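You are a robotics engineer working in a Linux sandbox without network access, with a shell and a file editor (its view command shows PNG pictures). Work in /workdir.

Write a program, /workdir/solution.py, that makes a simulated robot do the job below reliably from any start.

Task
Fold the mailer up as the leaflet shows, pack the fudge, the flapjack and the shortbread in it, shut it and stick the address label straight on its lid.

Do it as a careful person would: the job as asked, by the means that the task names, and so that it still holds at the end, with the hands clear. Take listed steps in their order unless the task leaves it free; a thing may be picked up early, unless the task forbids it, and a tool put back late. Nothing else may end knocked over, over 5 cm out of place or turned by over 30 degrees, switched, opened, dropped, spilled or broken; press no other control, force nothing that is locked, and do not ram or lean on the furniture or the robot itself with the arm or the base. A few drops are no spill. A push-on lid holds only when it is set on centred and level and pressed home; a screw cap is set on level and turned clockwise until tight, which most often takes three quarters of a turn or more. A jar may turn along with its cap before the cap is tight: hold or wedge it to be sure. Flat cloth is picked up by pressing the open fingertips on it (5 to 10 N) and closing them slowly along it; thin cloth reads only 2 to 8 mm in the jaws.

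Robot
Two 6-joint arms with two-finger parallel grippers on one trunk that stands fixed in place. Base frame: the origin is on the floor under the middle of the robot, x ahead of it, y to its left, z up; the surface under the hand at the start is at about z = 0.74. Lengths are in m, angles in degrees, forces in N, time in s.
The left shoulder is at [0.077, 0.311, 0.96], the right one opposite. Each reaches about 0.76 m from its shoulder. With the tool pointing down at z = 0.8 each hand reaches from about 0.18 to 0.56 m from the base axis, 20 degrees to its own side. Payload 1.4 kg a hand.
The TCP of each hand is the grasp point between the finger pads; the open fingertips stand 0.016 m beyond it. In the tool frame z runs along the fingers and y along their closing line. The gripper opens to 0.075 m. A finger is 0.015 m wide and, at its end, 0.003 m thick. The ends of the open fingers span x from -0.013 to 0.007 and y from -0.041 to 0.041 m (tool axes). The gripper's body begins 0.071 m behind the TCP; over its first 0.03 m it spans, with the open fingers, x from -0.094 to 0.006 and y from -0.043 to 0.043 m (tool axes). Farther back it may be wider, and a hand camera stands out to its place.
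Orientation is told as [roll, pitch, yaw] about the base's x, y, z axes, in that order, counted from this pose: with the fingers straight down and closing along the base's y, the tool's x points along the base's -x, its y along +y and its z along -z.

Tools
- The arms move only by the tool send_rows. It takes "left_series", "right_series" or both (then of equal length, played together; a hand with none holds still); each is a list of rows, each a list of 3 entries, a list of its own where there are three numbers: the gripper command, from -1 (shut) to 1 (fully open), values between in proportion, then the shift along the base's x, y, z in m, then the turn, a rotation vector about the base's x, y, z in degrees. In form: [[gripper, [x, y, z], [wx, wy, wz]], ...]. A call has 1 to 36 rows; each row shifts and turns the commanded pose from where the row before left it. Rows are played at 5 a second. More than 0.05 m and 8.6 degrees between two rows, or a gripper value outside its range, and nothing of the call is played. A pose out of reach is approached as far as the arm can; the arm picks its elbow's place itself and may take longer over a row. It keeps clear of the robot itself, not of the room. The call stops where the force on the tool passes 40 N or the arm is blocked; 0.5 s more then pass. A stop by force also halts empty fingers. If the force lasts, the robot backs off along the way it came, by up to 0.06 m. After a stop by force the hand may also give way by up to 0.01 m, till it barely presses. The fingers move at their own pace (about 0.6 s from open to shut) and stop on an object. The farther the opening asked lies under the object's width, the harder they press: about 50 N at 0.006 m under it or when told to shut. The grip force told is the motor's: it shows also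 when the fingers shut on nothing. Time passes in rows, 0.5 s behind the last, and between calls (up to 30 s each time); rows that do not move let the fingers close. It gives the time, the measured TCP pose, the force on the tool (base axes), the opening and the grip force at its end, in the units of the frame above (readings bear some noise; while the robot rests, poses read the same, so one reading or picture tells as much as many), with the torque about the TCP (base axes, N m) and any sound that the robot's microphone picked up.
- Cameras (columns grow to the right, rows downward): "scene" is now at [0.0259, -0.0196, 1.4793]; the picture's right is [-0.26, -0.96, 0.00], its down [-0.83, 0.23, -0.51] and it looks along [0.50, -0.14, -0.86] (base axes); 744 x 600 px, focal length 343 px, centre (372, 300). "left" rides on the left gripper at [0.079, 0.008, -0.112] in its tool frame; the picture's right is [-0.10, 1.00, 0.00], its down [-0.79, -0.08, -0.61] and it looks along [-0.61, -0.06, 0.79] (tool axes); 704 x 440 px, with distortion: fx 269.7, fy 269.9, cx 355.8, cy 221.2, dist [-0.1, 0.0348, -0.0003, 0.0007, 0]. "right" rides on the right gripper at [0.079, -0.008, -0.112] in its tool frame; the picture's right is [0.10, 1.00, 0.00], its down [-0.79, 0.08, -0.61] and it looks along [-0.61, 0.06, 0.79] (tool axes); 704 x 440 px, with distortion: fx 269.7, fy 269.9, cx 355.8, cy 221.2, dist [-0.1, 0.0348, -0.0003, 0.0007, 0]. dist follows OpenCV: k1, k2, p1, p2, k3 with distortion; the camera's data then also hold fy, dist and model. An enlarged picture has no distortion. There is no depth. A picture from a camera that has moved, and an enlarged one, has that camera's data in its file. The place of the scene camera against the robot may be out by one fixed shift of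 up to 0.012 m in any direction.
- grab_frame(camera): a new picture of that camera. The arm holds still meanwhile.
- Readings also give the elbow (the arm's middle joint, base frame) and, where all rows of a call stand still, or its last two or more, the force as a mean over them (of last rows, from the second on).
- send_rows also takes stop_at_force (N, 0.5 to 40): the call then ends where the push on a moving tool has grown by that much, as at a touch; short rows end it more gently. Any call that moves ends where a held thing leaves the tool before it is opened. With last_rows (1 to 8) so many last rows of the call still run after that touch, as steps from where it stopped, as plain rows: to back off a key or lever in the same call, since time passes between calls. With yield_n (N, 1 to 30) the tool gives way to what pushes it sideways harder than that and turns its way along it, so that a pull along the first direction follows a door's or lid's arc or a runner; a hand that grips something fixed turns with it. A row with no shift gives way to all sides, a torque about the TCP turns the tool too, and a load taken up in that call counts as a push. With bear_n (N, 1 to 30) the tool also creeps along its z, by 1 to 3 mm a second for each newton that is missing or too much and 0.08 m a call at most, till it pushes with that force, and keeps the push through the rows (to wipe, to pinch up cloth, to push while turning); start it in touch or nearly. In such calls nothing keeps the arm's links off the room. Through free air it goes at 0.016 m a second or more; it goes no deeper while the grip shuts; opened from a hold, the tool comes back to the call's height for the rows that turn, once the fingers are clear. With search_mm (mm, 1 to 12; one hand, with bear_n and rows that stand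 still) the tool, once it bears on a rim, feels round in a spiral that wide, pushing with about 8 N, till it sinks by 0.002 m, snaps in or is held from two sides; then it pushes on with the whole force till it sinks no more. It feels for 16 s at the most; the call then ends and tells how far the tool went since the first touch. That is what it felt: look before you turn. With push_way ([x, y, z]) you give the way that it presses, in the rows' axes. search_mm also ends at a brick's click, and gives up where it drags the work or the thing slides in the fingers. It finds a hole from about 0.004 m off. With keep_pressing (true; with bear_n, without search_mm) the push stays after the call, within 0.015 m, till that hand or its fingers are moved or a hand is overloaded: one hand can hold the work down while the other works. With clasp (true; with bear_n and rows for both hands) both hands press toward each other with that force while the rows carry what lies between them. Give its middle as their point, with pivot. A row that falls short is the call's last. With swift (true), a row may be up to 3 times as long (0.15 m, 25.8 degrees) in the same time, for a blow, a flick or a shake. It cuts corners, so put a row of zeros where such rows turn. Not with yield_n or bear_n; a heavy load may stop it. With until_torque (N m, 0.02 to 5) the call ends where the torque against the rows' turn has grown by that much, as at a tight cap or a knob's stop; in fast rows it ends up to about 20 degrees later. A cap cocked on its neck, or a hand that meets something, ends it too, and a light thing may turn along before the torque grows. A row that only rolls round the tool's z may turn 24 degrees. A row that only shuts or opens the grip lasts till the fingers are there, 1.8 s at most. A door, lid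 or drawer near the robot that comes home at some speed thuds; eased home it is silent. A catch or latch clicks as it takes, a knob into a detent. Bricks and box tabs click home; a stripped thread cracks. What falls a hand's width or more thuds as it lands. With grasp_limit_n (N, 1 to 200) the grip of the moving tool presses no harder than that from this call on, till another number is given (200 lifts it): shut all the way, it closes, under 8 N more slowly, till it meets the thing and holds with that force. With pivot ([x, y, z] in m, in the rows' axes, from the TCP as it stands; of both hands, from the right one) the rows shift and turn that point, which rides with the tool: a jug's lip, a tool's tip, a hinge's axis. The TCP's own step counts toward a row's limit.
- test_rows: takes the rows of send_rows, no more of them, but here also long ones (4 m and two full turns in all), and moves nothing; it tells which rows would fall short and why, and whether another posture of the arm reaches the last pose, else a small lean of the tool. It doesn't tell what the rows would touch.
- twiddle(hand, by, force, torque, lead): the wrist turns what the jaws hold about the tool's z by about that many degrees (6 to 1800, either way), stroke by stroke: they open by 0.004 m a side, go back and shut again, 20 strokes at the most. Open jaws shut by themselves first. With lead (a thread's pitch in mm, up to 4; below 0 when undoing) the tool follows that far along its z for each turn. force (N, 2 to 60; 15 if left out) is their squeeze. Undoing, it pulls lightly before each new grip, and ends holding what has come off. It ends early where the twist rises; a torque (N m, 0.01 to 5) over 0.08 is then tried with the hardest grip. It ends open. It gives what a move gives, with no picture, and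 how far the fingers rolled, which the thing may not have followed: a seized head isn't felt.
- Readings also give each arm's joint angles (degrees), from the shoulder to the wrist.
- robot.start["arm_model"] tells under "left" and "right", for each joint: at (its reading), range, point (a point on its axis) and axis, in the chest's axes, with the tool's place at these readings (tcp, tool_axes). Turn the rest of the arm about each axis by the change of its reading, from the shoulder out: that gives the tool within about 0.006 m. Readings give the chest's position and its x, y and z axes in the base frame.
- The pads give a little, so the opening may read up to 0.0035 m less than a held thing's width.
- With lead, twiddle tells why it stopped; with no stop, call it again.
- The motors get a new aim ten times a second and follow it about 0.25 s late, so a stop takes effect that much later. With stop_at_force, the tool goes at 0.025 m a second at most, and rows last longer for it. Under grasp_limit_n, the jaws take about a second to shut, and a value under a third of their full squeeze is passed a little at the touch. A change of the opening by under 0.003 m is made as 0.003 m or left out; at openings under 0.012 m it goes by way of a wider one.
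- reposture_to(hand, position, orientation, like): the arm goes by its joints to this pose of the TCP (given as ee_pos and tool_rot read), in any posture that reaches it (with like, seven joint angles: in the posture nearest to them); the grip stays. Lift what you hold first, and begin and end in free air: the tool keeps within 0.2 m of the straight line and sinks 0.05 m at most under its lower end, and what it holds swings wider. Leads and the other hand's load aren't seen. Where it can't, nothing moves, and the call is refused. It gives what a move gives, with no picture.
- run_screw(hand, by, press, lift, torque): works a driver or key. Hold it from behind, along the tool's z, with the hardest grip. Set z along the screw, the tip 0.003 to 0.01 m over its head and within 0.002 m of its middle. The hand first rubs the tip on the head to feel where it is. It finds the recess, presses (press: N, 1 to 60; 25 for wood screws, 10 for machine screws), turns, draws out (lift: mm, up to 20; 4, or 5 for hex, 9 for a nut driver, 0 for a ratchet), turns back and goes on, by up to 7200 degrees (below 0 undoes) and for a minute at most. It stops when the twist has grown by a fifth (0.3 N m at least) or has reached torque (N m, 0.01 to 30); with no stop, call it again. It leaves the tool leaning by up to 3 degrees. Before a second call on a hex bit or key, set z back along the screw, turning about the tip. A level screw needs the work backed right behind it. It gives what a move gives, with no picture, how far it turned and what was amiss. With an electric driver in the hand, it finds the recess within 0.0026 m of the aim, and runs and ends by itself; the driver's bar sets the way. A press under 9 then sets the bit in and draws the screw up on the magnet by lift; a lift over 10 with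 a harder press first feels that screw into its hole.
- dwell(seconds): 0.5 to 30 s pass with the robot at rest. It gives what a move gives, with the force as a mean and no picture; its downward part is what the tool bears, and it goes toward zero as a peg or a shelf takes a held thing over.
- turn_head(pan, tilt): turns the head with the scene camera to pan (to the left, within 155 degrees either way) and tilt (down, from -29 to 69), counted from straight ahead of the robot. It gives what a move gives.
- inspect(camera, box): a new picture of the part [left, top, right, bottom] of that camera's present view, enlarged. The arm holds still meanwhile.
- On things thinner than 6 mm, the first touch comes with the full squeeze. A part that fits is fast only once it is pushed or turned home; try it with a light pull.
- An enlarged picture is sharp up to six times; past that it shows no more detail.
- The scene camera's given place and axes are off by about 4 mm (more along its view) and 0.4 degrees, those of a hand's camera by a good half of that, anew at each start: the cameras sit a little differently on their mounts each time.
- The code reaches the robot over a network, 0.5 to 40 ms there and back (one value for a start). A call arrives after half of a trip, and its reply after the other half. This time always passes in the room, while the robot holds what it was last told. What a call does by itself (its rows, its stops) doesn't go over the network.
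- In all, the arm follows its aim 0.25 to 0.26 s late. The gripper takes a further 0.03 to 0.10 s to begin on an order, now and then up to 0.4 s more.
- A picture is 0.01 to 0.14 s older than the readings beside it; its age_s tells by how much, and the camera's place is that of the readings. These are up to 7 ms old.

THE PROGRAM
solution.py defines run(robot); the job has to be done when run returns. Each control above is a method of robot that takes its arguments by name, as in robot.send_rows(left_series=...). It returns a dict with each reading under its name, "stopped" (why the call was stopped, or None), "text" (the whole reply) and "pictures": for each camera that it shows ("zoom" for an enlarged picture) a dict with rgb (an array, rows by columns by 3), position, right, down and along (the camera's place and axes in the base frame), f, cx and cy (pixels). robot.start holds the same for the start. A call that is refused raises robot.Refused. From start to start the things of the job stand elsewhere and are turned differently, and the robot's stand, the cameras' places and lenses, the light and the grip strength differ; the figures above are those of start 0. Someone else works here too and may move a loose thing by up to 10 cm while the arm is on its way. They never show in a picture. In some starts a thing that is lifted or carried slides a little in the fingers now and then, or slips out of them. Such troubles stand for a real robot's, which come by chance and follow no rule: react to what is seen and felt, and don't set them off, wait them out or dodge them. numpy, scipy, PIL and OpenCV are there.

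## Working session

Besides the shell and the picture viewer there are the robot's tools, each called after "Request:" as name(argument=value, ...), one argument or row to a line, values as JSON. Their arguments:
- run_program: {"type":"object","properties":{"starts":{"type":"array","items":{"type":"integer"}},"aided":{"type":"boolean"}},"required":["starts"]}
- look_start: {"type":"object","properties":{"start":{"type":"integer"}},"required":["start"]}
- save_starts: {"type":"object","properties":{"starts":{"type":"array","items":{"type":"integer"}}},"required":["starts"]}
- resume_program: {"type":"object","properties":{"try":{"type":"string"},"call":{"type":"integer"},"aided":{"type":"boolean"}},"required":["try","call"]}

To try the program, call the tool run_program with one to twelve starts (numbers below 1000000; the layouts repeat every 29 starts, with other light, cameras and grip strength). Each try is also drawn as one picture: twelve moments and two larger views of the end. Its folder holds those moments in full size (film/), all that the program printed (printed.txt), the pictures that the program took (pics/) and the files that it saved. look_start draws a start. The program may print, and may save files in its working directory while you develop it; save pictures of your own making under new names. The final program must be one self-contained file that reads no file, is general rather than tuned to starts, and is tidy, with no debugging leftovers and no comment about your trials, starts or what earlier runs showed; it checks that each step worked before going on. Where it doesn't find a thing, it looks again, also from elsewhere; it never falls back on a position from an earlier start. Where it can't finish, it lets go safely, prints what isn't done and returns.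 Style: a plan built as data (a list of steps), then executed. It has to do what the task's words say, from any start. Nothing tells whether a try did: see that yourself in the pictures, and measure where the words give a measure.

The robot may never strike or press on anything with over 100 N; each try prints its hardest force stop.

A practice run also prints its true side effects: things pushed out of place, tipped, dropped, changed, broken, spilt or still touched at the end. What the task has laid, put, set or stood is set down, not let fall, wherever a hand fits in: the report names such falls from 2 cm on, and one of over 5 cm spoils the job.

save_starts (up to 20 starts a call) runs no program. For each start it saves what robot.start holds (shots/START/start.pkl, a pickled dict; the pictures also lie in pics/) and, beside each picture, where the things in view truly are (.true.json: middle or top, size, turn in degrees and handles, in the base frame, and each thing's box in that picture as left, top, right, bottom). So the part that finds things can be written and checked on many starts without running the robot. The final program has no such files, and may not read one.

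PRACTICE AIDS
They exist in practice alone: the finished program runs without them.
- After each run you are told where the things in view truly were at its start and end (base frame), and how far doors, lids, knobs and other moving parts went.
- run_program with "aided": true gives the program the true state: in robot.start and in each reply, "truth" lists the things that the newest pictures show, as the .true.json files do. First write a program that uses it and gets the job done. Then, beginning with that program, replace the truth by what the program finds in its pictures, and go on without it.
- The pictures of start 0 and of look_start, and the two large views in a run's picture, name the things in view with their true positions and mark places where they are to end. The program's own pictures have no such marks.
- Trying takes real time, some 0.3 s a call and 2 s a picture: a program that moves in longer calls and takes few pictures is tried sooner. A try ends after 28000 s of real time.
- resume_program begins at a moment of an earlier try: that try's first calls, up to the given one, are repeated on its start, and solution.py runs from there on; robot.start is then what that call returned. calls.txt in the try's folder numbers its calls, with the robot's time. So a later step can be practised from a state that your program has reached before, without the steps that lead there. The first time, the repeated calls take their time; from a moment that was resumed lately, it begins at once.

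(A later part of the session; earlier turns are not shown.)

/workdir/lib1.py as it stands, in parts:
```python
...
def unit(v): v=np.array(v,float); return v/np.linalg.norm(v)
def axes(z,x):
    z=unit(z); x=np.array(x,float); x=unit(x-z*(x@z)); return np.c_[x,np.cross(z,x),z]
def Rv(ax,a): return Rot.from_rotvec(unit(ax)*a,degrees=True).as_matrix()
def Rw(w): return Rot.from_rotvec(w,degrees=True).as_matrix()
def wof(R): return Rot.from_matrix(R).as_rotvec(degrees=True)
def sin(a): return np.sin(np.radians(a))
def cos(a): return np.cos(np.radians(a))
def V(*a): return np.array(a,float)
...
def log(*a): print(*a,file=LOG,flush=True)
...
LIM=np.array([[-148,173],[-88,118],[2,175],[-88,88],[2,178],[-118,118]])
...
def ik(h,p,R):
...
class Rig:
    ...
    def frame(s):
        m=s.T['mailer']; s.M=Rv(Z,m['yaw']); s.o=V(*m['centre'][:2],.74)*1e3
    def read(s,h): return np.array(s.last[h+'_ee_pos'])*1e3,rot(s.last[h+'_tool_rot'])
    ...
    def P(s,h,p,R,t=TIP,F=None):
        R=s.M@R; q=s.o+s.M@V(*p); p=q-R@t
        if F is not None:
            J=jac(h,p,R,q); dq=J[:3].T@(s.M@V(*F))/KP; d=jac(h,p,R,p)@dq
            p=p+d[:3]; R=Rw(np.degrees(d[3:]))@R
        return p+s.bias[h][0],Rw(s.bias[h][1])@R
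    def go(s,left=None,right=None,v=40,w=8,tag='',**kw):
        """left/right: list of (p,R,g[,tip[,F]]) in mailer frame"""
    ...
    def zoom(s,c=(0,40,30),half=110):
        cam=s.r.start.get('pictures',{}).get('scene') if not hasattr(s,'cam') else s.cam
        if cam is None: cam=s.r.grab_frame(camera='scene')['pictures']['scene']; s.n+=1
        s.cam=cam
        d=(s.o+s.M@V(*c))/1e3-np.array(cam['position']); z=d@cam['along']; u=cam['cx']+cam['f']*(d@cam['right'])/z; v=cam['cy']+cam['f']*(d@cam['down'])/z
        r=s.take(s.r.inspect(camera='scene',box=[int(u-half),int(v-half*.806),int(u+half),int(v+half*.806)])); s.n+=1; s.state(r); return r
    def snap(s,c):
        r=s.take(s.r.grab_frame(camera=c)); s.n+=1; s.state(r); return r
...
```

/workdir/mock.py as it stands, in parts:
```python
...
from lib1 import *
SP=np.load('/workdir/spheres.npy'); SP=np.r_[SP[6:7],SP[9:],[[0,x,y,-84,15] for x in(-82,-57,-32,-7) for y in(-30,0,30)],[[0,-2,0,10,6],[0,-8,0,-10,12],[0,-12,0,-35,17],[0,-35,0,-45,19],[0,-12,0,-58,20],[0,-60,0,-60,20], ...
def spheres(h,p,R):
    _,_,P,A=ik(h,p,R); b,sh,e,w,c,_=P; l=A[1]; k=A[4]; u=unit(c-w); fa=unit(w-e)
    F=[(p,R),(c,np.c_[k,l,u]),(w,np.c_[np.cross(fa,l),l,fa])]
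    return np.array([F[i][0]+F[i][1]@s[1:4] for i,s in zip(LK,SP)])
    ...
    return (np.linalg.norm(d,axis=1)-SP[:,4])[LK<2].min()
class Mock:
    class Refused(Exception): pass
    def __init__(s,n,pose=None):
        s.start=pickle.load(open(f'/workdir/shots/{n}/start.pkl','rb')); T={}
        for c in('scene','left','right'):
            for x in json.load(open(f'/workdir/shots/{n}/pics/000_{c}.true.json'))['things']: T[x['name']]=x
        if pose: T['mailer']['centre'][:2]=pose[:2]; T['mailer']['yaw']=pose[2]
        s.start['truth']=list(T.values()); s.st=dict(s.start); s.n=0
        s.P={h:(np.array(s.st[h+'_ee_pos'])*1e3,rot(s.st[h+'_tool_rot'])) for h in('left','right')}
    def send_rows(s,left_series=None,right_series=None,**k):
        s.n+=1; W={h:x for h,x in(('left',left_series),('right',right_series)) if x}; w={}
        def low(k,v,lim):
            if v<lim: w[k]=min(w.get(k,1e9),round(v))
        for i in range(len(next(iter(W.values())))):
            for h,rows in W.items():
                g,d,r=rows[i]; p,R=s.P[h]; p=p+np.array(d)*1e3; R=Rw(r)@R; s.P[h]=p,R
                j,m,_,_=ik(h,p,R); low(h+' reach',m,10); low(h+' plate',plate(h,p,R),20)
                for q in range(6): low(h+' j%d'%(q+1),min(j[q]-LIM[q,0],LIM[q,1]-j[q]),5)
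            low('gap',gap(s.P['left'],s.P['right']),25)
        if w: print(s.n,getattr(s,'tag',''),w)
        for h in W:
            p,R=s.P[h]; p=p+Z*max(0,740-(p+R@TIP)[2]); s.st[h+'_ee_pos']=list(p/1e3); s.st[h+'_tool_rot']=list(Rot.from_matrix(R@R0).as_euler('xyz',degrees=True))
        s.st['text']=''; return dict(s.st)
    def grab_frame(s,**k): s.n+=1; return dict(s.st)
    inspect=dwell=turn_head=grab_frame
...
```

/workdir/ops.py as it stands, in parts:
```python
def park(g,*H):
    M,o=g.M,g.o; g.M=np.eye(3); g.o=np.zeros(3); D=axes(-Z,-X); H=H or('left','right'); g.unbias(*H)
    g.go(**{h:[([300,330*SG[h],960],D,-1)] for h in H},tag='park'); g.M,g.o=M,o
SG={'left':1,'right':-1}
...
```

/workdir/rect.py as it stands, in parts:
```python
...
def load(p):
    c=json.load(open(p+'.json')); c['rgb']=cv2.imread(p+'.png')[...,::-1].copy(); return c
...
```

```bash
cd /workdir; cat > e.py <<'E'
def run(robot):
    g=Rig(robot); D=axes(-Z,-X)
    g.go(left=[([330,300,900],D,1)],right=[([330,-300,900],D,-1)],tag='park')
    rng=np.random.default_rng(2); out=[]; t0=time.time()
    def ok(h,p,R):
        j,m,_,_=ik(h,p,R); return m>8 and all(j>LIM[:,0]+3) and all(j<LIM[:,1]-3)
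    while len(out)<500 and time.time()-t0<300:
        h=('left','right')[len(out)%2]; s=1 if h=='left' else -1
        z=Rw(V(*rng.normal(0,18,2),0))@Rv(X,-s*8)@Rv(Y,-8)@-Z; a=rng.uniform(0,360); R=axes(z,[cos(a),sin(a),0])
        p0=V(400,s*rng.uniform(-30,280),rng.uniform(720,830)); p1=p0-V(250,0,0)
        if not(ok(h,p0,R) and ok(h,p1+V(50,0,0),R)): continue
        def row(c,p,R): return [s,((p-c[0])/1e3).tolist(),wof(R@c[1].T).tolist()]
        try: r=robot.test_rows(**{h+'_series':[row(g.cmd[h],p0,R),row((p0,R),p1,R)]})
        except robot.Refused as e: log('refused',e); continue
        out.append(dict(h=h,p0=p0.tolist(),p1=p1.tolist(),R=R.tolist(),text=r['text']))
    json.dump(out,open('probe.json','w')); print(len(out),time.time()-t0)
E
cat lib1.py e.py > solution.py
```

```text
(no output)
```

Request:
run_program(
  starts=[11],
)

```text
start 11: the program ran to its end; ended at 4 s after 501 calls; force stops 0; side effects: none; picture: runs/017_start11/film.png
truly, at the start (base frame, m): mailer middle [0.342, -0.106, 0.741], turned -85.0 degrees; fudge middle [0.335, 0.254, 0.756], turned -86.0 degrees; mailer inside top [0.346, -0.106, 0.743], turned -85.0 degrees; flapjack middle [0.422, 0.264, 0.756], turned -83.0 degrees; shortbread middle [0.508, 0.275, 0.756], turned -80.0 degrees; address label middle [0.362, -0.491, 0.815], turned -59.0 degrees; orange t-shirt middle [0.321, 0.461, 0.751], its own corners (two of the hem, then the upper outer ends) [[0.44, 0.485, 0.753], [0.438, 0.42, 0.749], [0.352, 0.391, 0.749], [0.353, 0.534, 0.751]], the middle of its top edge [0.446, 0.464, 0.748], 27% lying open; mailer front wall middle [0.246, -0.114, 0.741], turned to 0.0 degrees (shut 90.0, open 0.0); mailer right front ear middle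 [0.257, -0.236, 0.741], turned to -0.0 degrees (shut 90.0, open 0.0); mailer right outer wall middle [0.352, -0.239, 0.741], turned to 0.0 degrees (shut 90.0, open 0.0); mailer right wall top middle [0.355, -0.277, 0.741], turned to 0.0 degrees (shut 90.0, open 0.0); mailer back wall middle [0.438, -0.099, 0.741], turned to -0.0 degrees (shut 90.0, open 0.0); mailer right back ear middle [0.446, -0.221, 0.741], turned to 0.0 degrees (shut 90.0, open 0.0); mailer right inner wall middle [0.358, -0.314, 0.741], turned to 0.0 degrees (shut 90.0, open 0.0); mailer left front ear middle [0.237, 0.008, 0.741], turned to -0.0 degrees (shut 90.0, open 0.0); mailer left outer wall middle [0.331, 0.026, 0.741], turned to 0.0 degrees (shut 90.0, open 0.0)
truly, at the end (base frame, m): mailer middle [0.342, -0.106, 0.741], turned -85.0 degrees; fudge middle [0.335, 0.254, 0.756], turned -86.0 degrees; mailer inside top [0.346, -0.106, 0.743], turned -85.0 degrees; flapjack middle [0.422, 0.264, 0.756], turned -83.0 degrees; shortbread middle [0.508, 0.275, 0.756], turned -80.0 degrees; address label middle [0.362, -0.491, 0.815], turned -59.0 degrees; mailer right inner wall middle [0.358, -0.314, 0.741], turned to 0.0 degrees (shut 90.0, open 0.0); mailer right wall top middle [0.355, -0.277, 0.741], turned to 0.0 degrees (shut 90.0, open 0.0); mailer right outer wall middle [0.352, -0.239, 0.741], turned to 0.0 degrees (shut 90.0, open 0.0); home bakes board middle [0.422, 0.264, 0.744], turned -83.0 degrees; mailer right front ear middle [0.257, -0.236, 0.741], turned to -0.0 degrees (shut 90.0, open 0.0); mailer right back ear middle [0.446, -0.221, 0.741], turned to 0.0 degrees (shut 90.0, open 0.0); label feeder middle [0.394, -0.471, 0.777], turned -59.0 degrees; orange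 t-shirt middle [0.321, 0.461, 0.751], its own corners (two of the hem, then the upper outer ends) [[0.44, 0.485, 0.753], [0.438, 0.42, 0.749], [0.352, 0.391, 0.749], [0.353, 0.534, 0.751]], the middle of its top edge [0.446, 0.464, 0.748], 27% lying open; mailer left inner wall middle [0.325, 0.101, 0.741], turned to 0.0 degrees (shut 90.0, open 0.0); mailer front wall middle [0.246, -0.114, 0.741], turned to 0.0 degrees (shut 90.0, open 0.0)
truly, parts that move: mailer front wall turns from 90 (shut) to 0 (open) degrees: 0 at the start, 0 to 0 on the way, 0 at the end; mailer right front ear turns from 90 (shut) to 0 (open) degrees: -0 at the start, -0 to -0 on the way, -0 at the end; mailer right outer wall turns from 90 (shut) to 0 (open) degrees: 0 at the start, 0 to 0 on the way, 0 at the end; mailer right wall top turns from 90 (shut) to 0 (open) degrees: 0 at the start, 0 to 0 on the way, 0 at the end; mailer back wall turns from 90 (shut) to 0 (open) degrees: -0 at the start, -0 to -0 on the way, -0 at the end; mailer right back ear turns from 90 (shut) to 0 (open) degrees: 0 at the start, 0 to 0 on the way, 0 at the end; mailer right inner wall turns from 90 (shut) to 0 (open) degrees: 0 at the start, 0 to 0 on the way, 0 at the end; mailer left front ear turns from 90 (shut) to 0 (open) degrees: -0 at the start, -0 to -0 on the way, -0 at the end
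500 70.98098802566528
```

```bash
cd /workdir; cat > fitbody.py <<'E'
from mock import *
import re,collections
from scipy.optimize import least_squares
o=json.load(open('/workdir/runs/017_start11/probe.json')); S=[]
print(collections.Counter(re.sub(r'[\d.]{3,}','',x['text'])[:90].replace('left','').replace('right','') for x in o).most_common(5))
for x in o:
    m=re.match(r"\w+ hand would fall short: row 2 \(row 2: the arm would meet the robot's body; short by ([\d.]+) m and 0.0 deg",x['text'])
    if m: p=np.array(x['p1'])+X*float(m[1])*1e3; S.append((x['h'],p,np.array(x['R'])))
print(len(S))
A=np.array([spheres(*s) for s in S]); r=SP[:,4]
def dist(b):
    d=np.stack([A[...,0]-b[0],abs(A[...,1])-b[1],abs(A[...,2]-b[2])-b[3]],-1); d=np.linalg.norm(np.maximum(d,0),axis=-1)+np.minimum(d.max(-1),0)-r-b[4]
    d=d[:,LK<2]; return d.min(1),d.argmin(1)
b=least_squares(lambda b:dist(b)[0],[156,400,880,15,5],loss='soft_l1',f_scale=3).x
d,a=dist(b); print(b,np.percentile(d,[1,5,25,50,75,95,99]))
for k in np.unique(a): print(SP[LK<2][k].round(),(a==k).sum(),np.percentile(d[a==k],[10,50,90]),[np.median([d[i] for i in range(len(S)) if a[i]==k and S[i][0]==h] or [0]).round() for h in('left','right')])
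E
python3 fitbody.py
```

```text
[(" hand would fall short: row 2 (row 2: the arm would meet the robot's body; short by  m", 250), (" hand would fall short: row 2 (row 2: the arm would meet the robot's body; short by  ", 250)]
500
[ 721.  1370.4  819.6  593.3 -553.2] [-12.8 -10.6  -5.1  -0.4   8.   22.3  29. ]
[   0.  -43.   -1. -150.   31.] 18 [-10.8  -7.3   1.8] [np.float64(-4.0), np.float64(-9.0)]
[  1.   3.  -0. -45.  42.] 7 [-9.4 -2.2 -0.1] [np.float64(-8.0), np.float64(-1.0)]
[  0. -82. -30. -84.  15.] 47 [-1.2 10.6 20.3] [np.float64(11.0), np.float64(-0.0)]
[  0. -82.   0. -84.  15.] 2 [0.5 5.  9.5] [np.float64(0.0), np.float64(5.0)]
[  0. -82.  30. -84.  15.] 51 [-9.3 -4.   0.8] [np.float64(21.0), np.float64(-4.0)]
[  0. -57. -30. -84.  15.] 5 [-1.2 11.7 24. ] [np.float64(23.0), np.float64(-1.0)]
[  0. -57.  30. -84.  15.] 4 [-6.5 -2.5  5.3] [np.float64(0.0), np.float64(-3.0)]
[  0. -32. -30. -84.  15.] 4 [-3.5 10.1 19.3] [np.float64(19.0), np.float64(-2.0)]
[  0. -32.  30. -84.  15.] 4 [-2.3 -1.1 13.6] [np.float64(20.0), np.float64(-1.0)]
[  0.  -7. -30. -84.  15.] 58 [-6.2  2.2 23.5] [np.float64(15.0), np.float64(-3.0)]
[  0.  -7.   0. -84.  15.] 2 [ 5.7 21.1 36.5] [np.float64(0.0), np.float64(21.0)]
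[  0.  -7.  30. -84.  15.] 41 [-10.1   8.3  24.8] [np.float64(14.0), np.float64(-7.0)]
[ 0. -2.  0. 10.  6.] 25 [-2.2  1.6 18.4] [np.float64(12.0), np.float64(0.0)]
[  0.  -8.   0. -10.  12.] 6 [-2.6  4.9 23.7] [np.float64(14.0), np.float64(-3.0)]
[  0. -12.   0. -35.  17.] 5 [-1.   0.1  1.1] [np.float64(-2.0), np.float64(0.0)]
[  0. -35.   0. -45.  19.] 6 [-5.8 -3.5 -1.5] [np.float64(0.0), np.float64(-3.0)]
[  0. -12.   0. -58.  20.] 31 [-1.1  2.2 12. ] [np.float64(9.0), np.float64(1.0)]
[  0. -60.   0. -60.  20.] 6 [ 1.  12.1 21.8] [np.float64(20.0), np.float64(4.0)]
[   0.   85.    0. -116.   16.] 178 [-9.6 -2.1  7. ] [np.float64(-1.0), np.float64(-3.0)]
```

```bash
cd /workdir; cat >> fitbody.py <<'E'
xs=A[...,0]-r; xs[:,LK>=2]=1e9; k=xs.argmin(1); P=A[np.arange(len(A)),k]; mx=xs.min(1); right=np.array([s[0]=='right' for s in S])
for z0 in range(720,1000,25):
    m=right&(P[:,2]>=z0)&(P[:,2]<z0+25)
    if m.any(): print('z',z0,m.sum(),np.percentile(mx[m],[10,50,90]))
for y0 in range(-100,400,50):
    m=right&(-P[:,1]>=y0)&(-P[:,1]<y0+50)
    if m.any(): print('y',y0,m.sum(),np.percentile(mx[m],[10,50,90]))
E
python3 fitbody.py | grep -E '^[zy] '
```

```text
z 720 3 [120.4 153.  156.8]
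z 745 1 [161.3 161.3 161.3]
z 770 5 [157.  161.3 163.7]
z 795 20 [160.7 165.7 171.5]
z 820 28 [158.  165.6 172.4]
z 845 51 [154.8 163.8 169.2]
z 870 44 [ 80.  130.8 158.6]
z 895 31 [ 76.3 101.2 134.7]
z 920 17 [ 78.  110.3 139.6]
z 945 14 [107.5 131.6 148.5]
z 970 14 [109.8 135.9 153.2]
z 995 11 [119.8 139.3 159. ]
y -100 16 [106.6 158.2 167.2]
y -50 18 [ 89.7 149.5 166.9]
y 0 30 [ 94.2 146.4 169.7]
y 50 46 [ 78.9 150.8 166.5]
y 100 45 [ 93.6 150.3 167.3]
y 150 33 [ 89.4 149.4 166.6]
y 200 27 [100.5 156.7 167.1]
y 250 19 [112.8 155.6 167.8]
y 300 10 [106.3 123.6 159.3]
y 350 4 [139.6 158.2 163.4]
```

```bash
cd /workdir; cat >> fitbody.py <<'E'
def dist(b):
    d=np.stack([A[...,0]-b[0],A[...,2]-b[1]],-1); d=np.linalg.norm(np.maximum(d,0),axis=-1)+np.minimum(d.max(-1),0)-r-b[2]
    return d[:,LK<2].min(1)
b=least_squares(lambda b:dist(b)[right],[160,850,2],loss='soft_l1',f_scale=3).x
print('B',b,np.percentile(dist(b)[right],[1,5,25,50,75,95,99]),np.percentile(dist(b)[~right],[1,5,25,50,75,95,99]))
E
python3 fitbody.py | grep -E '^B'
```

```text
B [154.2 858.9   9.6] [-13.   -9.3  -3.5   0.2   3.3   9.1  17.1] [-11.9  -7.6   0.8   9.8  21.5  30.4  37.8]
```

```bash
cd /workdir
python3 - <<'E'
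s=open('/workdir/mock.py').read()
a=s.index('def spheres'); b=s.index('class Mock')
s=s[:a]+'''def spheres(h,p,R,w=0):
    _,_,P,A=ik(h,p,R); b,sh,e,wr,c,_=P; l=A[1]; k=A[4]; u=unit(c-wr); fa=unit(wr-e)
    F=[(p,R),(c,np.c_[k,l,u]),(wr,np.c_[np.cross(fa,l),l,fa])]
    return np.array([F[i][0]+F[i][1]@(s[1:4]+Y*s[5]*w/2) for i,s in zip(LK,SP)])
def gap(PL,PR):
    a,b=spheres('left',*PL),spheres('right',*PR); return (np.linalg.norm(a[:,None]-b[None],axis=-1)-SP[:,4][:,None]-SP[:,4]).min()
def plate(h,p,R,w=0):
    a=spheres(h,p,R,w); d=np.c_[a[:,0]-154,a[:,2]-859]
    return (np.linalg.norm(np.maximum(d,0),axis=1)+np.minimum(d.max(1),0)-SP[:,4]-10)[LK<2].min()
def table(h,p,R,w=0):
    a=spheres(h,p,R,w); return (a[:,2]-740-SP[:,4])[SP[:,3]<-30].min()
'''+s[b:]
a=s.index("SP=np.load"); b=s.index('def spheres')
s=s[:a]+'''SP=np.load('/workdir/spheres.npy'); SP=np.r_[SP[6:7],SP[9:],[[0,x,y,-84,15] for x in(-82,-57,-32,-7) for y in(-26,0,26)],[[0,10,0,-125,6],[0,35,0,-122,6],[0,58,0,-120,6],[0,85,0,-116,16]]]
SP=np.r_[np.c_[SP,np.zeros(len(SP))],[[0,x,s*y,z,r,s] for s in(-1,1) for x,y,z,r in((-2,1,11,5),(-6,4,-10,8),(-16,4,-12,7),(-6,8,-35,11),(-30,8,-38,11),(-6,14,-62,12),(-30,14,-62,12),(-55,14,-62,12),(-80,14,-66,12),(-8,20,-78,12),(-80,20,-78,12))]]; LK=SP[:,0].astype(int)
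'''+s[b:]
s=s.replace("R=Rw(r)@R; s.P[h]=p,R","R=Rw(r)@R; s.P[h]=p,R; s.w[h]=wd=(g+1)*37.5").replace("plate(h,p,R),20)","plate(h,p,R,wd),8)").replace("gap(s.P['left'],s.P['right']),25)","gap((*s.P['left'],s.w['left']),(*s.P['right'],s.w['right'])),15)").replace("s.st=dict(s.start); s.n=0","s.st=dict(s.start); s.n=0; s.w={'left':75,'right':75}")
open('/workdir/mock.py','w').write(s)
E
cat > e.py <<'E'
def run(robot):
    g=Rig(robot); park(g); g.frame(); g.zoom(half=150); g.frame(); rng=np.random.default_rng(int(g.o[0])); out=[]
    for h in('left','right'):
        s=SG[h]; n=0
        while n<14:
            z=Rw(V(*rng.normal(0,16,2),0))@Rv(X,-s*8)@Rv(Y,-8)@-Z; a=180-s*40+rng.uniform(-80,80); R=axes(z,[cos(a),sin(a),0])
            p=g.o+V(rng.uniform(-40,70),s*rng.uniform(-30,120),rng.uniform(70,140)); j,m,_,_=ik(h,p,R)
            if m<15 or any(j<LIM[:,0]+8) or any(j>LIM[:,1]-8) or min((p+R@q)[0] for q in([95,0,-112],[-94,60,-80],[-94,-60,-80],[0,70,-80],[0,-70,-80]))<185 or (p+R@[79,0,-112])[2]<850: continue
            n+=1; g.go(**{h:[((p-g.o)@g.M,g.M.T@R,1,[0,0,0])]*2},v=45); r=g.snap(h)
            out.append(dict(h=h,cam={k:(v.tolist() if hasattr(v,'tolist') else v) for k,v in r['pictures'][h].items() if k!='rgb'},q=r[h+'_joint angles'],p=r[h+'_ee_pos'],rot=r[h+'_tool_rot'],F=r[h+'_force'],T=r[h+'_ft_torque'],truth=r['truth']))
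        park(g,h)
    json.dump(out,open('cal.json','w'))
E
cat lib1.py ops.py e.py > solution.py; for s in 11 19 8; do python3 mock.py $s 2>&1 | tail -4; done
```

```text
25  {'left reach': -12, 'left j4': -5}
```

Request:
run_program(
  starts=[11,19,8],
  aided=true,
)

```text
start 11: the program crashed; ended at 5 s after 4 calls; force stops 0; side effects: none; picture: runs/018_start11/film.png
truly, at the start (base frame, m): mailer middle [0.342, -0.106, 0.741], turned -85.0 degrees; fudge middle [0.335, 0.254, 0.756], turned -86.0 degrees; mailer inside top [0.346, -0.106, 0.743], turned -85.0 degrees; flapjack middle [0.422, 0.264, 0.756], turned -83.0 degrees; shortbread middle [0.508, 0.275, 0.756], turned -80.0 degrees; address label middle [0.362, -0.491, 0.815], turned -59.0 degrees; orange t-shirt middle [0.321, 0.461, 0.751], its own corners (two of the hem, then the upper outer ends) [[0.44, 0.485, 0.753], [0.438, 0.42, 0.749], [0.352, 0.391, 0.749], [0.353, 0.534, 0.751]], the middle of its top edge [0.446, 0.464, 0.748], 27% lying open; mailer front wall middle [0.246, -0.114, 0.741], turned to 0.0 degrees (shut 90.0, open 0.0); mailer right front ear middle [0.257, -0.236, 0.741], turned to -0.0 degrees (shut 90.0, open 0.0); mailer right outer wall middle [0.352, -0.239, 0.741], turned to 0.0 degrees (shut 90.0, open 0.0); mailer right wall top middle [0.355, -0.277, 0.741], turned to 0.0 degrees (shut 90.0, open 0.0); mailer back wall middle [0.438, -0.099, 0.741], turned to -0.0 degrees (shut 90.0, open 0.0); mailer right back ear middle [0.446, -0.221, 0.741], turned to 0.0 degrees (shut 90.0, open 0.0); mailer right inner wall middle [0.358, -0.314, 0.741], turned to 0.0 degrees (shut 90.0, open 0.0); mailer left front ear middle [0.237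, 0.008, 0.741], turned to -0.0 degrees (shut 90.0, open 0.0); mailer left outer wall middle [0.331, 0.026, 0.741], turned to 0.0 degrees (shut 90.0, open 0.0)
truly, at the end (base frame, m): mailer middle [0.342, -0.106, 0.741], turned -85.0 degrees; fudge middle [0.335, 0.254, 0.756], turned -86.0 degrees; mailer inside top [0.346, -0.106, 0.743], turned -85.0 degrees; flapjack middle [0.422, 0.264, 0.756], turned -83.0 degrees; shortbread middle [0.508, 0.275, 0.756], turned -80.0 degrees; address label middle [0.362, -0.491, 0.815], turned -59.0 degrees; mailer left outer wall middle [0.331, 0.026, 0.741], turned to 0.0 degrees (shut 90.0, open 0.0); mailer front wall middle [0.246, -0.114, 0.741], turned to 0.0 degrees (shut 90.0, open 0.0); mailer left front ear middle [0.237, 0.008, 0.741], turned to -0.0 degrees (shut 90.0, open 0.0); mailer left wall top middle [0.328, 0.064, 0.741], turned to 0.0 degrees (shut 90.0, open 0.0); mailer back wall middle [0.438, -0.099, 0.741], turned to -0.0 degrees (shut 90.0, open 0.0); mailer left back ear middle [0.426, 0.023, 0.741], turned to 0.0 degrees (shut 90.0, open 0.0); mailer left inner wall middle [0.325, 0.101, 0.741], turned to 0.0 degrees (shut 90.0, open 0.0); mailer right outer wall middle [0.352, -0.239, 0.741], turned to 0.0 degrees (shut 90.0, open 0.0); mailer right front ear middle [0.257, -0.236, 0.741], turned to -0.0 degrees (shut 90.0, open 0.0); mailer right inner wall middle [0.358, -0.314, 0.741], turned to 0.0 degrees (shut 90.0, open 0.0)
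truly, parts that move: mailer front wall turns from 90 (shut) to 0 (open) degrees: 0 at the start, 0 to 0 on the way, 0 at the end; mailer right front ear turns from 90 (shut) to 0 (open) degrees: -0 at the start, -0 to -0 on the way, -0 at the end; mailer right outer wall turns from 90 (shut) to 0 (open) degrees: 0 at the start, 0 to 0 on the way, 0 at the end; mailer right wall top turns from 90 (shut) to 0 (open) degrees: 0 at the start, 0 to 0 on the way, 0 at the end; mailer back wall turns from 90 (shut) to 0 (open) degrees: -0 at the start, -0 to -0 on the way, -0 at the end; mailer right back ear turns from 90 (shut) to 0 (open) degrees: 0 at the start, 0 to 0 on the way, 0 at the end; mailer right inner wall turns from 90 (shut) to 0 (open) degrees: 0 at the start, 0 to 0 on the way, 0 at the end; mailer left front ear turns from 90 (shut) to 0 (open) degrees: -0 at the start, -0 to -0 on the way, -0 at the end
Traceback (most recent call last):
  File "solution.py", line 139, in run
    out.append(dict(h=h,cam={k:(v.tolist() if hasattr(v,'tolist') else v) for k,v in r['pictures'][h].items() if k!='rgb'},q=r[h+'_joint angles'],p=r[h+'_ee_pos'],rot=r[h+'_tool_rot'],F=r[h+'_force'],T=r[h+'_ft_torque'],truth=r['truth']))
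                                                                                                                             ~^^^^^^^^^^^^^^^^^^^
KeyError: 'left_joint angles'

start 19: the program crashed; ended at 5 s after 4 calls; force stops 0; side effects: none; picture: runs/018_start19/film.png
truly, at the start (base frame, m): mailer middle [0.4, -0.084, 0.741], turned -85.0 degrees; fudge middle [0.374, 0.257, 0.756], turned -100.0 degrees; mailer inside top [0.404, -0.084, 0.743], turned -85.0 degrees; flapjack middle [0.46, 0.247, 0.756], turned -97.0 degrees; shortbread middle [0.547, 0.237, 0.756], turned -94.0 degrees; address label middle [0.432, -0.418, 0.815], turned -95.0 degrees; mailer right outer wall middle [0.412, -0.217, 0.741], turned to 0.0 degrees (shut 90.0, open 0.0); mailer right front ear middle [0.317, -0.215, 0.741], turned to -0.0 degrees (shut 90.0, open 0.0); orange t-shirt middle [0.371, 0.461, 0.751], its own corners (two of the hem, then the upper outer ends) [[0.49, 0.485, 0.753], [0.488, 0.42, 0.749], [0.402, 0.391, 0.749], [0.403, 0.534, 0.751]], the middle of its top edge [0.496, 0.464, 0.748], 27% lying open; mailer right wall top middle [0.416, -0.254, 0.741], turned to 0.0 degrees (shut 90.0, open 0.0); mailer right inner wall middle [0.42, -0.291, 0.741], turned to 0.0 degrees (shut 90.0, open 0.0); mailer front wall middle [0.304, -0.093, 0.741], turned to 0.0 degrees (shut 90.0, open 0.0); mailer right back ear middle [0.506, -0.197, 0.741], turned to 0.0 degrees (shut 90.0, open 0.0); mailer back wall middle [0.495, -0.075, 0.741], turned to -0.0 degrees (shut 90.0, open 0.0); label feeder middle [0.47, -0.422, 0.777], turned -95.0 degrees; mailer right lid wing middle [0.601, -0.178, 0.741], turned to 0.0 degrees (shut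 90.0, open 0.0)
truly, at the end (base frame, m): mailer middle [0.4, -0.084, 0.741], turned -85.0 degrees; fudge middle [0.374, 0.257, 0.756], turned -100.0 degrees; mailer inside top [0.404, -0.084, 0.743], turned -85.0 degrees; flapjack middle [0.46, 0.247, 0.756], turned -97.0 degrees; shortbread middle [0.547, 0.237, 0.756], turned -94.0 degrees; address label middle [0.432, -0.418, 0.815], turned -95.0 degrees; mailer back wall middle [0.495, -0.075, 0.741], turned to -0.0 degrees (shut 90.0, open 0.0); mailer front wall middle [0.304, -0.093, 0.741], turned to 0.0 degrees (shut 90.0, open 0.0); mailer left outer wall middle [0.387, 0.048, 0.741], turned to 0.0 degrees (shut 90.0, open 0.0); mailer left back ear middle [0.482, 0.047, 0.741], turned to 0.0 degrees (shut 90.0, open 0.0); mailer left front ear middle [0.294, 0.029, 0.741], turned to -0.0 degrees (shut 90.0, open 0.0); mailer left wall top middle [0.384, 0.086, 0.741], turned to 0.0 degrees (shut 90.0, open 0.0); mailer right outer wall middle [0.412, -0.217, 0.741], turned to 0.0 degrees (shut 90.0, open 0.0); mailer right back ear middle [0.506, -0.197, 0.741], turned to 0.0 degrees (shut 90.0, open 0.0); mailer right front ear middle [0.317, -0.215, 0.741], turned to -0.0 degrees (shut 90.0, open 0.0); mailer left inner wall middle [0.38, 0.123, 0.741], turned to 0.0 degrees (shut 90.0, open 0.0)
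truly, parts that move: mailer right outer wall turns from 90 (shut) to 0 (open) degrees: 0 at the start, 0 to 0 on the way, 0 at the end; mailer right front ear turns from 90 (shut) to 0 (open) degrees: -0 at the start, -0 to -0 on the way, -0 at the end; mailer right wall top turns from 90 (shut) to 0 (open) degrees: 0 at the start, 0 to 0 on the way, 0 at the end; mailer right inner wall turns from 90 (shut) to 0 (open) degrees: 0 at the start, 0 to 0 on the way, 0 at the end; mailer front wall turns from 90 (shut) to 0 (open) degrees: 0 at the start, 0 to 0 on the way, 0 at the end; mailer right back ear turns from 90 (shut) to 0 (open) degrees: 0 at the start, 0 to 0 on the way, 0 at the end; mailer back wall turns from 90 (shut) to 0 (open) degrees: -0 at the start, -0 to -0 on the way, -0 at the end; mailer right lid wing turns from 90 (shut) to 0 (open) degrees: 0 at the start, 0 to 0 on the way, 0 at the end
Traceback (most recent call last):
  File "solution.py", line 139, in run
    out.append(dict(h=h,cam={k:(v.tolist() if hasattr(v,'tolist') else v) for k,v in r['pictures'][h].items() if k!='rgb'},q=r[h+'_joint angles'],p=r[h+'_ee_pos'],rot=r[h+'_tool_rot'],F=r[h+'_force'],T=r[h+'_ft_torque'],truth=r['truth']))
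                                                                                                                             ~^^^^^^^^^^^^^^^^^^^
KeyError: 'left_joint angles'

start 8: the program crashed; ended at 5 s after 4 calls; force stops 0; side effects: none; picture: runs/018_start8/film.png
truly, at the start (base frame, m): mailer middle [0.342, -0.012, 0.741], turned -87.0 degrees; fudge middle [0.237, 0.314, 0.756], turned -86.0 degrees; mailer inside top [0.346, -0.012, 0.743], turned -87.0 degrees; flapjack middle [0.323, 0.325, 0.756], turned -83.0 degrees; shortbread middle [0.409, 0.336, 0.756], turned -80.0 degrees; address label middle [0.349, -0.407, 0.815], turned -64.0 degrees; mailer right outer wall middle [0.35, -0.145, 0.741], turned to 0.0 degrees (shut 90.0, open 0.0); mailer right front ear middle [0.255, -0.14, 0.741], turned to -0.0 degrees (shut 90.0, open 0.0); mailer front wall middle [0.247, -0.018, 0.741], turned to 0.0 degrees (shut 90.0, open 0.0); mailer right wall top middle [0.353, -0.183, 0.741], turned to 0.0 degrees (shut 90.0, open 0.0); mailer left inner wall middle [0.33, 0.195, 0.741], turned to 0.0 degrees (shut 90.0, open 0.0); mailer left wall top middle [0.332, 0.158, 0.741], turned to 0.0 degrees (shut 90.0, open 0.0); mailer right back ear middle [0.444, -0.129, 0.741], turned to 0.0 degrees (shut 90.0, open 0.0); mailer left outer wall middle [0.335, 0.12, 0.741], turned to 0.0 degrees (shut 90.0, open 0.0); mailer right inner wall middle [0.355, -0.22, 0.741], turned to 0.0 degrees (shut 90.0, open 0.0); mailer back wall middle [0.438, -0.007, 0.741], turned to -0.0 degrees (shut 90.0, open 0.0)
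truly, at the end (base frame, m): mailer middle [0.342, -0.012, 0.741], turned -87.0 degrees; fudge middle [0.237, 0.314, 0.756], turned -86.0 degrees; mailer inside top [0.346, -0.012, 0.743], turned -87.0 degrees; flapjack middle [0.323, 0.325, 0.756], turned -83.0 degrees; shortbread middle [0.409, 0.336, 0.756], turned -80.0 degrees; address label middle [0.349, -0.407, 0.815], turned -64.0 degrees; mailer left outer wall middle [0.335, 0.12, 0.741], turned to 0.0 degrees (shut 90.0, open 0.0); mailer front wall middle [0.247, -0.018, 0.741], turned to 0.0 degrees (shut 90.0, open 0.0); mailer left front ear middle [0.241, 0.104, 0.741], turned to -0.0 degrees (shut 90.0, open 0.0); mailer left wall top middle [0.332, 0.158, 0.741], turned to 0.0 degrees (shut 90.0, open 0.0); mailer back wall middle [0.438, -0.007, 0.741], turned to -0.0 degrees (shut 90.0, open 0.0); mailer left back ear middle [0.43, 0.116, 0.741], turned to 0.0 degrees (shut 90.0, open 0.0); mailer left inner wall middle [0.33, 0.195, 0.741], turned to 0.0 degrees (shut 90.0, open 0.0); label feeder middle [0.383, -0.391, 0.777], turned -64.0 degrees; mailer right outer wall middle [0.35, -0.145, 0.741], turned to 0.0 degrees (shut 90.0, open 0.0); mailer right front ear middle [0.255, -0.14, 0.741], turned to -0.0 degrees (shut 90.0, open 0.0)
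truly, parts that move: mailer right outer wall turns from 90 (shut) to 0 (open) degrees: 0 at the start, 0 to 0 on the way, 0 at the end; mailer right front ear turns from 90 (shut) to 0 (open) degrees: -0 at the start, -0 to -0 on the way, -0 at the end; mailer front wall turns from 90 (shut) to 0 (open) degrees: 0 at the start, 0 to 0 on the way, 0 at the end; mailer right wall top turns from 90 (shut) to 0 (open) degrees: 0 at the start, 0 to 0 on the way, 0 at the end; mailer left inner wall turns from 90 (shut) to 0 (open) degrees: 0 at the start, 0 to 0 on the way, 0 at the end; mailer left wall top turns from 90 (shut) to 0 (open) degrees: 0 at the start, 0 to 0 on the way, 0 at the end; mailer right back ear turns from 90 (shut) to 0 (open) degrees: 0 at the start, 0 to 0 on the way, 0 at the end; mailer left outer wall turns from 90 (shut) to 0 (open) degrees: 0 at the start, 0 to 0 on the way, 0 at the end
Traceback (most recent call last):
  File "solution.py", line 139, in run
    out.append(dict(h=h,cam={k:(v.tolist() if hasattr(v,'tolist') else v) for k,v in r['pictures'][h].items() if k!='rgb'},q=r[h+'_joint angles'],p=r[h+'_ee_pos'],rot=r[h+'_tool_rot'],F=r[h+'_force'],T=r[h+'_ft_torque'],truth=r['truth']))
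                                                                                                                             ~^^^^^^^^^^^^^^^^^^^
KeyError: 'left_joint angles'
```

```bash
cd /workdir; sed -i "s/q=r\[h+'_joint angles'\],//; s/    json.dump(out,open('cal.json','w'))/    json.dump(out,open('cal.json','w')); log(list(r)); robot.turn_head(pan=120,tilt=0)/" e.py; cat lib1.py ops.py e.py > solution.py; python3 mock.py 11 2>&1 | tail -2
```

```text
(no output)
```

Request:
run_program(
  starts=[11,19,8],
  aided=true,
)

```text
start 11: the program crashed; ended at 5 s after 4 calls; force stops 0; side effects: none; picture: runs/019_start11/film.png
truly, at the start (base frame, m): mailer middle [0.342, -0.106, 0.741], turned -85.0 degrees; fudge middle [0.335, 0.254, 0.756], turned -86.0 degrees; mailer inside top [0.346, -0.106, 0.743], turned -85.0 degrees; flapjack middle [0.422, 0.264, 0.756], turned -83.0 degrees; shortbread middle [0.508, 0.275, 0.756], turned -80.0 degrees; address label middle [0.362, -0.491, 0.815], turned -59.0 degrees; orange t-shirt middle [0.321, 0.461, 0.751], its own corners (two of the hem, then the upper outer ends) [[0.44, 0.485, 0.753], [0.438, 0.42, 0.749], [0.352, 0.391, 0.749], [0.353, 0.534, 0.751]], the middle of its top edge [0.446, 0.464, 0.748], 27% lying open; mailer front wall middle [0.246, -0.114, 0.741], turned to 0.0 degrees (shut 90.0, open 0.0); mailer right front ear middle [0.257, -0.236, 0.741], turned to -0.0 degrees (shut 90.0, open 0.0); mailer right outer wall middle [0.352, -0.239, 0.741], turned to 0.0 degrees (shut 90.0, open 0.0); mailer right wall top middle [0.355, -0.277, 0.741], turned to 0.0 degrees (shut 90.0, open 0.0); mailer back wall middle [0.438, -0.099, 0.741], turned to -0.0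 degrees (shut 90.0, open 0.0); mailer right back ear middle [0.446, -0.221, 0.741], turned to 0.0 degrees (shut 90.0, open 0.0); mailer right inner wall middle [0.358, -0.314, 0.741], turned to 0.0 degrees (shut 90.0, open 0.0); mailer left front ear middle [0.237, 0.008, 0.741], turned to -0.0 degrees (shut 90.0, open 0.0); mailer left outer wall middle [0.331, 0.026, 0.741], turned to 0.0 degrees (shut 90.0, open 0.0)
truly, at the end (base frame, m): mailer middle [0.342, -0.106, 0.741], turned -85.0 degrees; fudge middle [0.335, 0.254, 0.756], turned -86.0 degrees; mailer inside top [0.346, -0.106, 0.743], turned -85.0 degrees; flapjack middle [0.422, 0.264, 0.756], turned -83.0 degrees; shortbread middle [0.508, 0.275, 0.756], turned -80.0 degrees; address label middle [0.362, -0.491, 0.815], turned -59.0 degrees; mailer left outer wall middle [0.331, 0.026, 0.741], turned to 0.0 degrees (shut 90.0, open 0.0); mailer front wall middle [0.246, -0.114, 0.741], turned to 0.0 degrees (shut 90.0, open 0.0); mailer left front ear middle [0.237, 0.008, 0.741], turned to -0.0 degrees (shut 90.0, open 0.0); mailer left wall top middle [0.328, 0.064, 0.741], turned to 0.0 degrees (shut 90.0, open 0.0); mailer back wall middle [0.438, -0.099, 0.741], turned to -0.0 degrees (shut 90.0, open 0.0); mailer left back ear middle [0.426, 0.023, 0.741], turned to 0.0 degrees (shut 90.0, open 0.0); mailer left inner wall middle [0.325, 0.101, 0.741], turned to 0.0 degrees (shut 90.0, open 0.0); mailer right outer wall middle [0.352, -0.239, 0.741], turned to 0.0 degrees (shut 90.0, open 0.0); mailer right front ear middle [0.257, -0.236, 0.741], turned to -0.0 degrees (shut 90.0, open 0.0); mailer right inner wall middle [0.358, -0.314, 0.741], turned to 0.0 degrees (shut 90.0, open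 0.0)
truly, parts that move: mailer front wall turns from 90 (shut) to 0 (open) degrees: 0 at the start, 0 to 0 on the way, 0 at the end; mailer right front ear turns from 90 (shut) to 0 (open) degrees: -0 at the start, -0 to -0 on the way, -0 at the end; mailer right outer wall turns from 90 (shut) to 0 (open) degrees: 0 at the start, 0 to 0 on the way, 0 at the end; mailer right wall top turns from 90 (shut) to 0 (open) degrees: 0 at the start, 0 to 0 on the way, 0 at the end; mailer back wall turns from 90 (shut) to 0 (open) degrees: -0 at the start, -0 to -0 on the way, -0 at the end; mailer right back ear turns from 90 (shut) to 0 (open) degrees: 0 at the start, 0 to 0 on the way, 0 at the end; mailer right inner wall turns from 90 (shut) to 0 (open) degrees: 0 at the start, 0 to 0 on the way, 0 at the end; mailer left front ear turns from 90 (shut) to 0 (open) degrees: -0 at the start, -0 to -0 on the way, -0 at the end
Traceback (most recent call last):
  File "solution.py", line 139, in run
    out.append(dict(h=h,cam={k:(v.tolist() if hasattr(v,'tolist') else v) for k,v in r['pictures'][h].items() if k!='rgb'},p=r[h+'_ee_pos'],rot=r[h+'_tool_rot'],F=r[h+'_force'],T=r[h+'_ft_torque'],truth=r['truth']))
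                                                                                                                             ~^^^^^^^^^^^^^
KeyError: 'left_ee_pos'

start 19: the program crashed; ended at 5 s after 4 calls; force stops 0; side effects: none; picture: runs/019_start19/film.png
truly, at the start (base frame, m): mailer middle [0.4, -0.084, 0.741], turned -85.0 degrees; fudge middle [0.374, 0.257, 0.756], turned -100.0 degrees; mailer inside top [0.404, -0.084, 0.743], turned -85.0 degrees; flapjack middle [0.46, 0.247, 0.756], turned -97.0 degrees; shortbread middle [0.547, 0.237, 0.756], turned -94.0 degrees; address label middle [0.432, -0.418, 0.815], turned -95.0 degrees; mailer right outer wall middle [0.412, -0.217, 0.741], turned to 0.0 degrees (shut 90.0, open 0.0); mailer right front ear middle [0.317, -0.215, 0.741], turned to -0.0 degrees (shut 90.0, open 0.0); orange t-shirt middle [0.371, 0.461, 0.751], its own corners (two of the hem, then the upper outer ends) [[0.49, 0.485, 0.753], [0.488, 0.42, 0.749], [0.402, 0.391, 0.749], [0.403, 0.534, 0.751]], the middle of its top edge [0.496, 0.464, 0.748], 27% lying open; mailer right wall top middle [0.416, -0.254, 0.741], turned to 0.0 degrees (shut 90.0, open 0.0); mailer right inner wall middle [0.42, -0.291, 0.741], turned to 0.0 degrees (shut 90.0, open 0.0); mailer front wall middle [0.304, -0.093, 0.741], turned to 0.0 degrees (shut 90.0, open 0.0); mailer right back ear middle [0.506, -0.197, 0.741], turned to 0.0 degrees (shut 90.0, open 0.0); mailer back wall middle [0.495, -0.075, 0.741], turned to -0.0 degrees (shut 90.0, open 0.0); label feeder middle [0.47, -0.422, 0.777], turned -95.0 degrees; mailer right lid wing middle [0.601, -0.178, 0.741], turned to 0.0 degrees (shut 90.0, open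 0.0)
truly, at the end (base frame, m): mailer middle [0.4, -0.084, 0.741], turned -85.0 degrees; fudge middle [0.374, 0.257, 0.756], turned -100.0 degrees; mailer inside top [0.404, -0.084, 0.743], turned -85.0 degrees; flapjack middle [0.46, 0.247, 0.756], turned -97.0 degrees; shortbread middle [0.547, 0.237, 0.756], turned -94.0 degrees; address label middle [0.432, -0.418, 0.815], turned -95.0 degrees; mailer back wall middle [0.495, -0.075, 0.741], turned to -0.0 degrees (shut 90.0, open 0.0); mailer front wall middle [0.304, -0.093, 0.741], turned to 0.0 degrees (shut 90.0, open 0.0); mailer left outer wall middle [0.387, 0.048, 0.741], turned to 0.0 degrees (shut 90.0, open 0.0); mailer left back ear middle [0.482, 0.047, 0.741], turned to 0.0 degrees (shut 90.0, open 0.0); mailer left front ear middle [0.294, 0.029, 0.741], turned to -0.0 degrees (shut 90.0, open 0.0); mailer left wall top middle [0.384, 0.086, 0.741], turned to 0.0 degrees (shut 90.0, open 0.0); mailer right outer wall middle [0.412, -0.217, 0.741], turned to 0.0 degrees (shut 90.0, open 0.0); mailer right back ear middle [0.506, -0.197, 0.741], turned to 0.0 degrees (shut 90.0, open 0.0); mailer right front ear middle [0.317, -0.215, 0.741], turned to -0.0 degrees (shut 90.0, open 0.0); mailer left inner wall middle [0.38, 0.123, 0.741], turned to 0.0 degrees (shut 90.0, open 0.0)
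truly, parts that move: mailer right outer wall turns from 90 (shut) to 0 (open) degrees: 0 at the start, 0 to 0 on the way, 0 at the end; mailer right front ear turns from 90 (shut) to 0 (open) degrees: -0 at the start, -0 to -0 on the way, -0 at the end; mailer right wall top turns from 90 (shut) to 0 (open) degrees: 0 at the start, 0 to 0 on the way, 0 at the end; mailer right inner wall turns from 90 (shut) to 0 (open) degrees: 0 at the start, 0 to 0 on the way, 0 at the end; mailer front wall turns from 90 (shut) to 0 (open) degrees: 0 at the start, 0 to 0 on the way, 0 at the end; mailer right back ear turns from 90 (shut) to 0 (open) degrees: 0 at the start, 0 to 0 on the way, 0 at the end; mailer back wall turns from 90 (shut) to 0 (open) degrees: -0 at the start, -0 to -0 on the way, -0 at the end; mailer right lid wing turns from 90 (shut) to 0 (open) degrees: 0 at the start, 0 to 0 on the way, 0 at the end
Traceback (most recent call last):
  File "solution.py", line 139, in run
    out.append(dict(h=h,cam={k:(v.tolist() if hasattr(v,'tolist') else v) for k,v in r['pictures'][h].items() if k!='rgb'},p=r[h+'_ee_pos'],rot=r[h+'_tool_rot'],F=r[h+'_force'],T=r[h+'_ft_torque'],truth=r['truth']))
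                                                                                                                             ~^^^^^^^^^^^^^
KeyError: 'left_ee_pos'

start 8: the program crashed; ended at 5 s after 4 calls; force stops 0; side effects: none; picture: runs/019_start8/film.png
truly, at the start (base frame, m): mailer middle [0.342, -0.012, 0.741], turned -87.0 degrees; fudge middle [0.237, 0.314, 0.756], turned -86.0 degrees; mailer inside top [0.346, -0.012, 0.743], turned -87.0 degrees; flapjack middle [0.323, 0.325, 0.756], turned -83.0 degrees; shortbread middle [0.409, 0.336, 0.756], turned -80.0 degrees; address label middle [0.349, -0.407, 0.815], turned -64.0 degrees; mailer right outer wall middle [0.35, -0.145, 0.741], turned to 0.0 degrees (shut 90.0, open 0.0); mailer right front ear middle [0.255, -0.14, 0.741], turned to -0.0 degrees (shut 90.0, open 0.0); mailer front wall middle [0.247, -0.018, 0.741], turned to 0.0 degrees (shut 90.0, open 0.0); mailer right wall top middle [0.353, -0.183, 0.741], turned to 0.0 degrees (shut 90.0, open 0.0); mailer left inner wall middle [0.33, 0.195, 0.741], turned to 0.0 degrees (shut 90.0, open 0.0); mailer left wall top middle [0.332, 0.158, 0.741], turned to 0.0 degrees (shut 90.0, open 0.0); mailer right back ear middle [0.444, -0.129, 0.741], turned to 0.0 degrees (shut 90.0, open 0.0); mailer left outer wall middle [0.335, 0.12, 0.741], turned to 0.0 degrees (shut 90.0, open 0.0); mailer right inner wall middle [0.355, -0.22, 0.741], turned to 0.0 degrees (shut 90.0, open 0.0); mailer back wall middle [0.438, -0.007, 0.741], turned to -0.0 degrees (shut 90.0, open 0.0)
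truly, at the end (base frame, m): mailer middle [0.342, -0.012, 0.741], turned -87.0 degrees; fudge middle [0.237, 0.314, 0.756], turned -86.0 degrees; mailer inside top [0.346, -0.012, 0.743], turned -87.0 degrees; flapjack middle [0.323, 0.325, 0.756], turned -83.0 degrees; shortbread middle [0.409, 0.336, 0.756], turned -80.0 degrees; address label middle [0.349, -0.407, 0.815], turned -64.0 degrees; mailer left outer wall middle [0.335, 0.12, 0.741], turned to 0.0 degrees (shut 90.0, open 0.0); mailer front wall middle [0.247, -0.018, 0.741], turned to 0.0 degrees (shut 90.0, open 0.0); mailer left front ear middle [0.241, 0.104, 0.741], turned to -0.0 degrees (shut 90.0, open 0.0); mailer left wall top middle [0.332, 0.158, 0.741], turned to 0.0 degrees (shut 90.0, open 0.0); mailer back wall middle [0.438, -0.007, 0.741], turned to -0.0 degrees (shut 90.0, open 0.0); mailer left back ear middle [0.43, 0.116, 0.741], turned to 0.0 degrees (shut 90.0, open 0.0); mailer left inner wall middle [0.33, 0.195, 0.741], turned to 0.0 degrees (shut 90.0, open 0.0); label feeder middle [0.383, -0.391, 0.777], turned -64.0 degrees; mailer right outer wall middle [0.35, -0.145, 0.741], turned to 0.0 degrees (shut 90.0, open 0.0); mailer right front ear middle [0.255, -0.14, 0.741], turned to -0.0 degrees (shut 90.0, open 0.0)
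truly, parts that move: mailer right outer wall turns from 90 (shut) to 0 (open) degrees: 0 at the start, 0 to 0 on the way, 0 at the end; mailer right front ear turns from 90 (shut) to 0 (open) degrees: -0 at the start, -0 to -0 on the way, -0 at the end; mailer front wall turns from 90 (shut) to 0 (open) degrees: 0 at the start, 0 to 0 on the way, 0 at the end; mailer right wall top turns from 90 (shut) to 0 (open) degrees: 0 at the start, 0 to 0 on the way, 0 at the end; mailer left inner wall turns from 90 (shut) to 0 (open) degrees: 0 at the start, 0 to 0 on the way, 0 at the end; mailer left wall top turns from 90 (shut) to 0 (open) degrees: 0 at the start, 0 to 0 on the way, 0 at the end; mailer right back ear turns from 90 (shut) to 0 (open) degrees: 0 at the start, 0 to 0 on the way, 0 at the end; mailer left outer wall turns from 90 (shut) to 0 (open) degrees: 0 at the start, 0 to 0 on the way, 0 at the end
Traceback (most recent call last):
  File "solution.py", line 139, in run
    out.append(dict(h=h,cam={k:(v.tolist() if hasattr(v,'tolist') else v) for k,v in r['pictures'][h].items() if k!='rgb'},p=r[h+'_ee_pos'],rot=r[h+'_tool_rot'],F=r[h+'_force'],T=r[h+'_ft_torque'],truth=r['truth']))
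                                                                                                                             ~^^^^^^^^^^^^^
KeyError: 'left_ee_pos'
```

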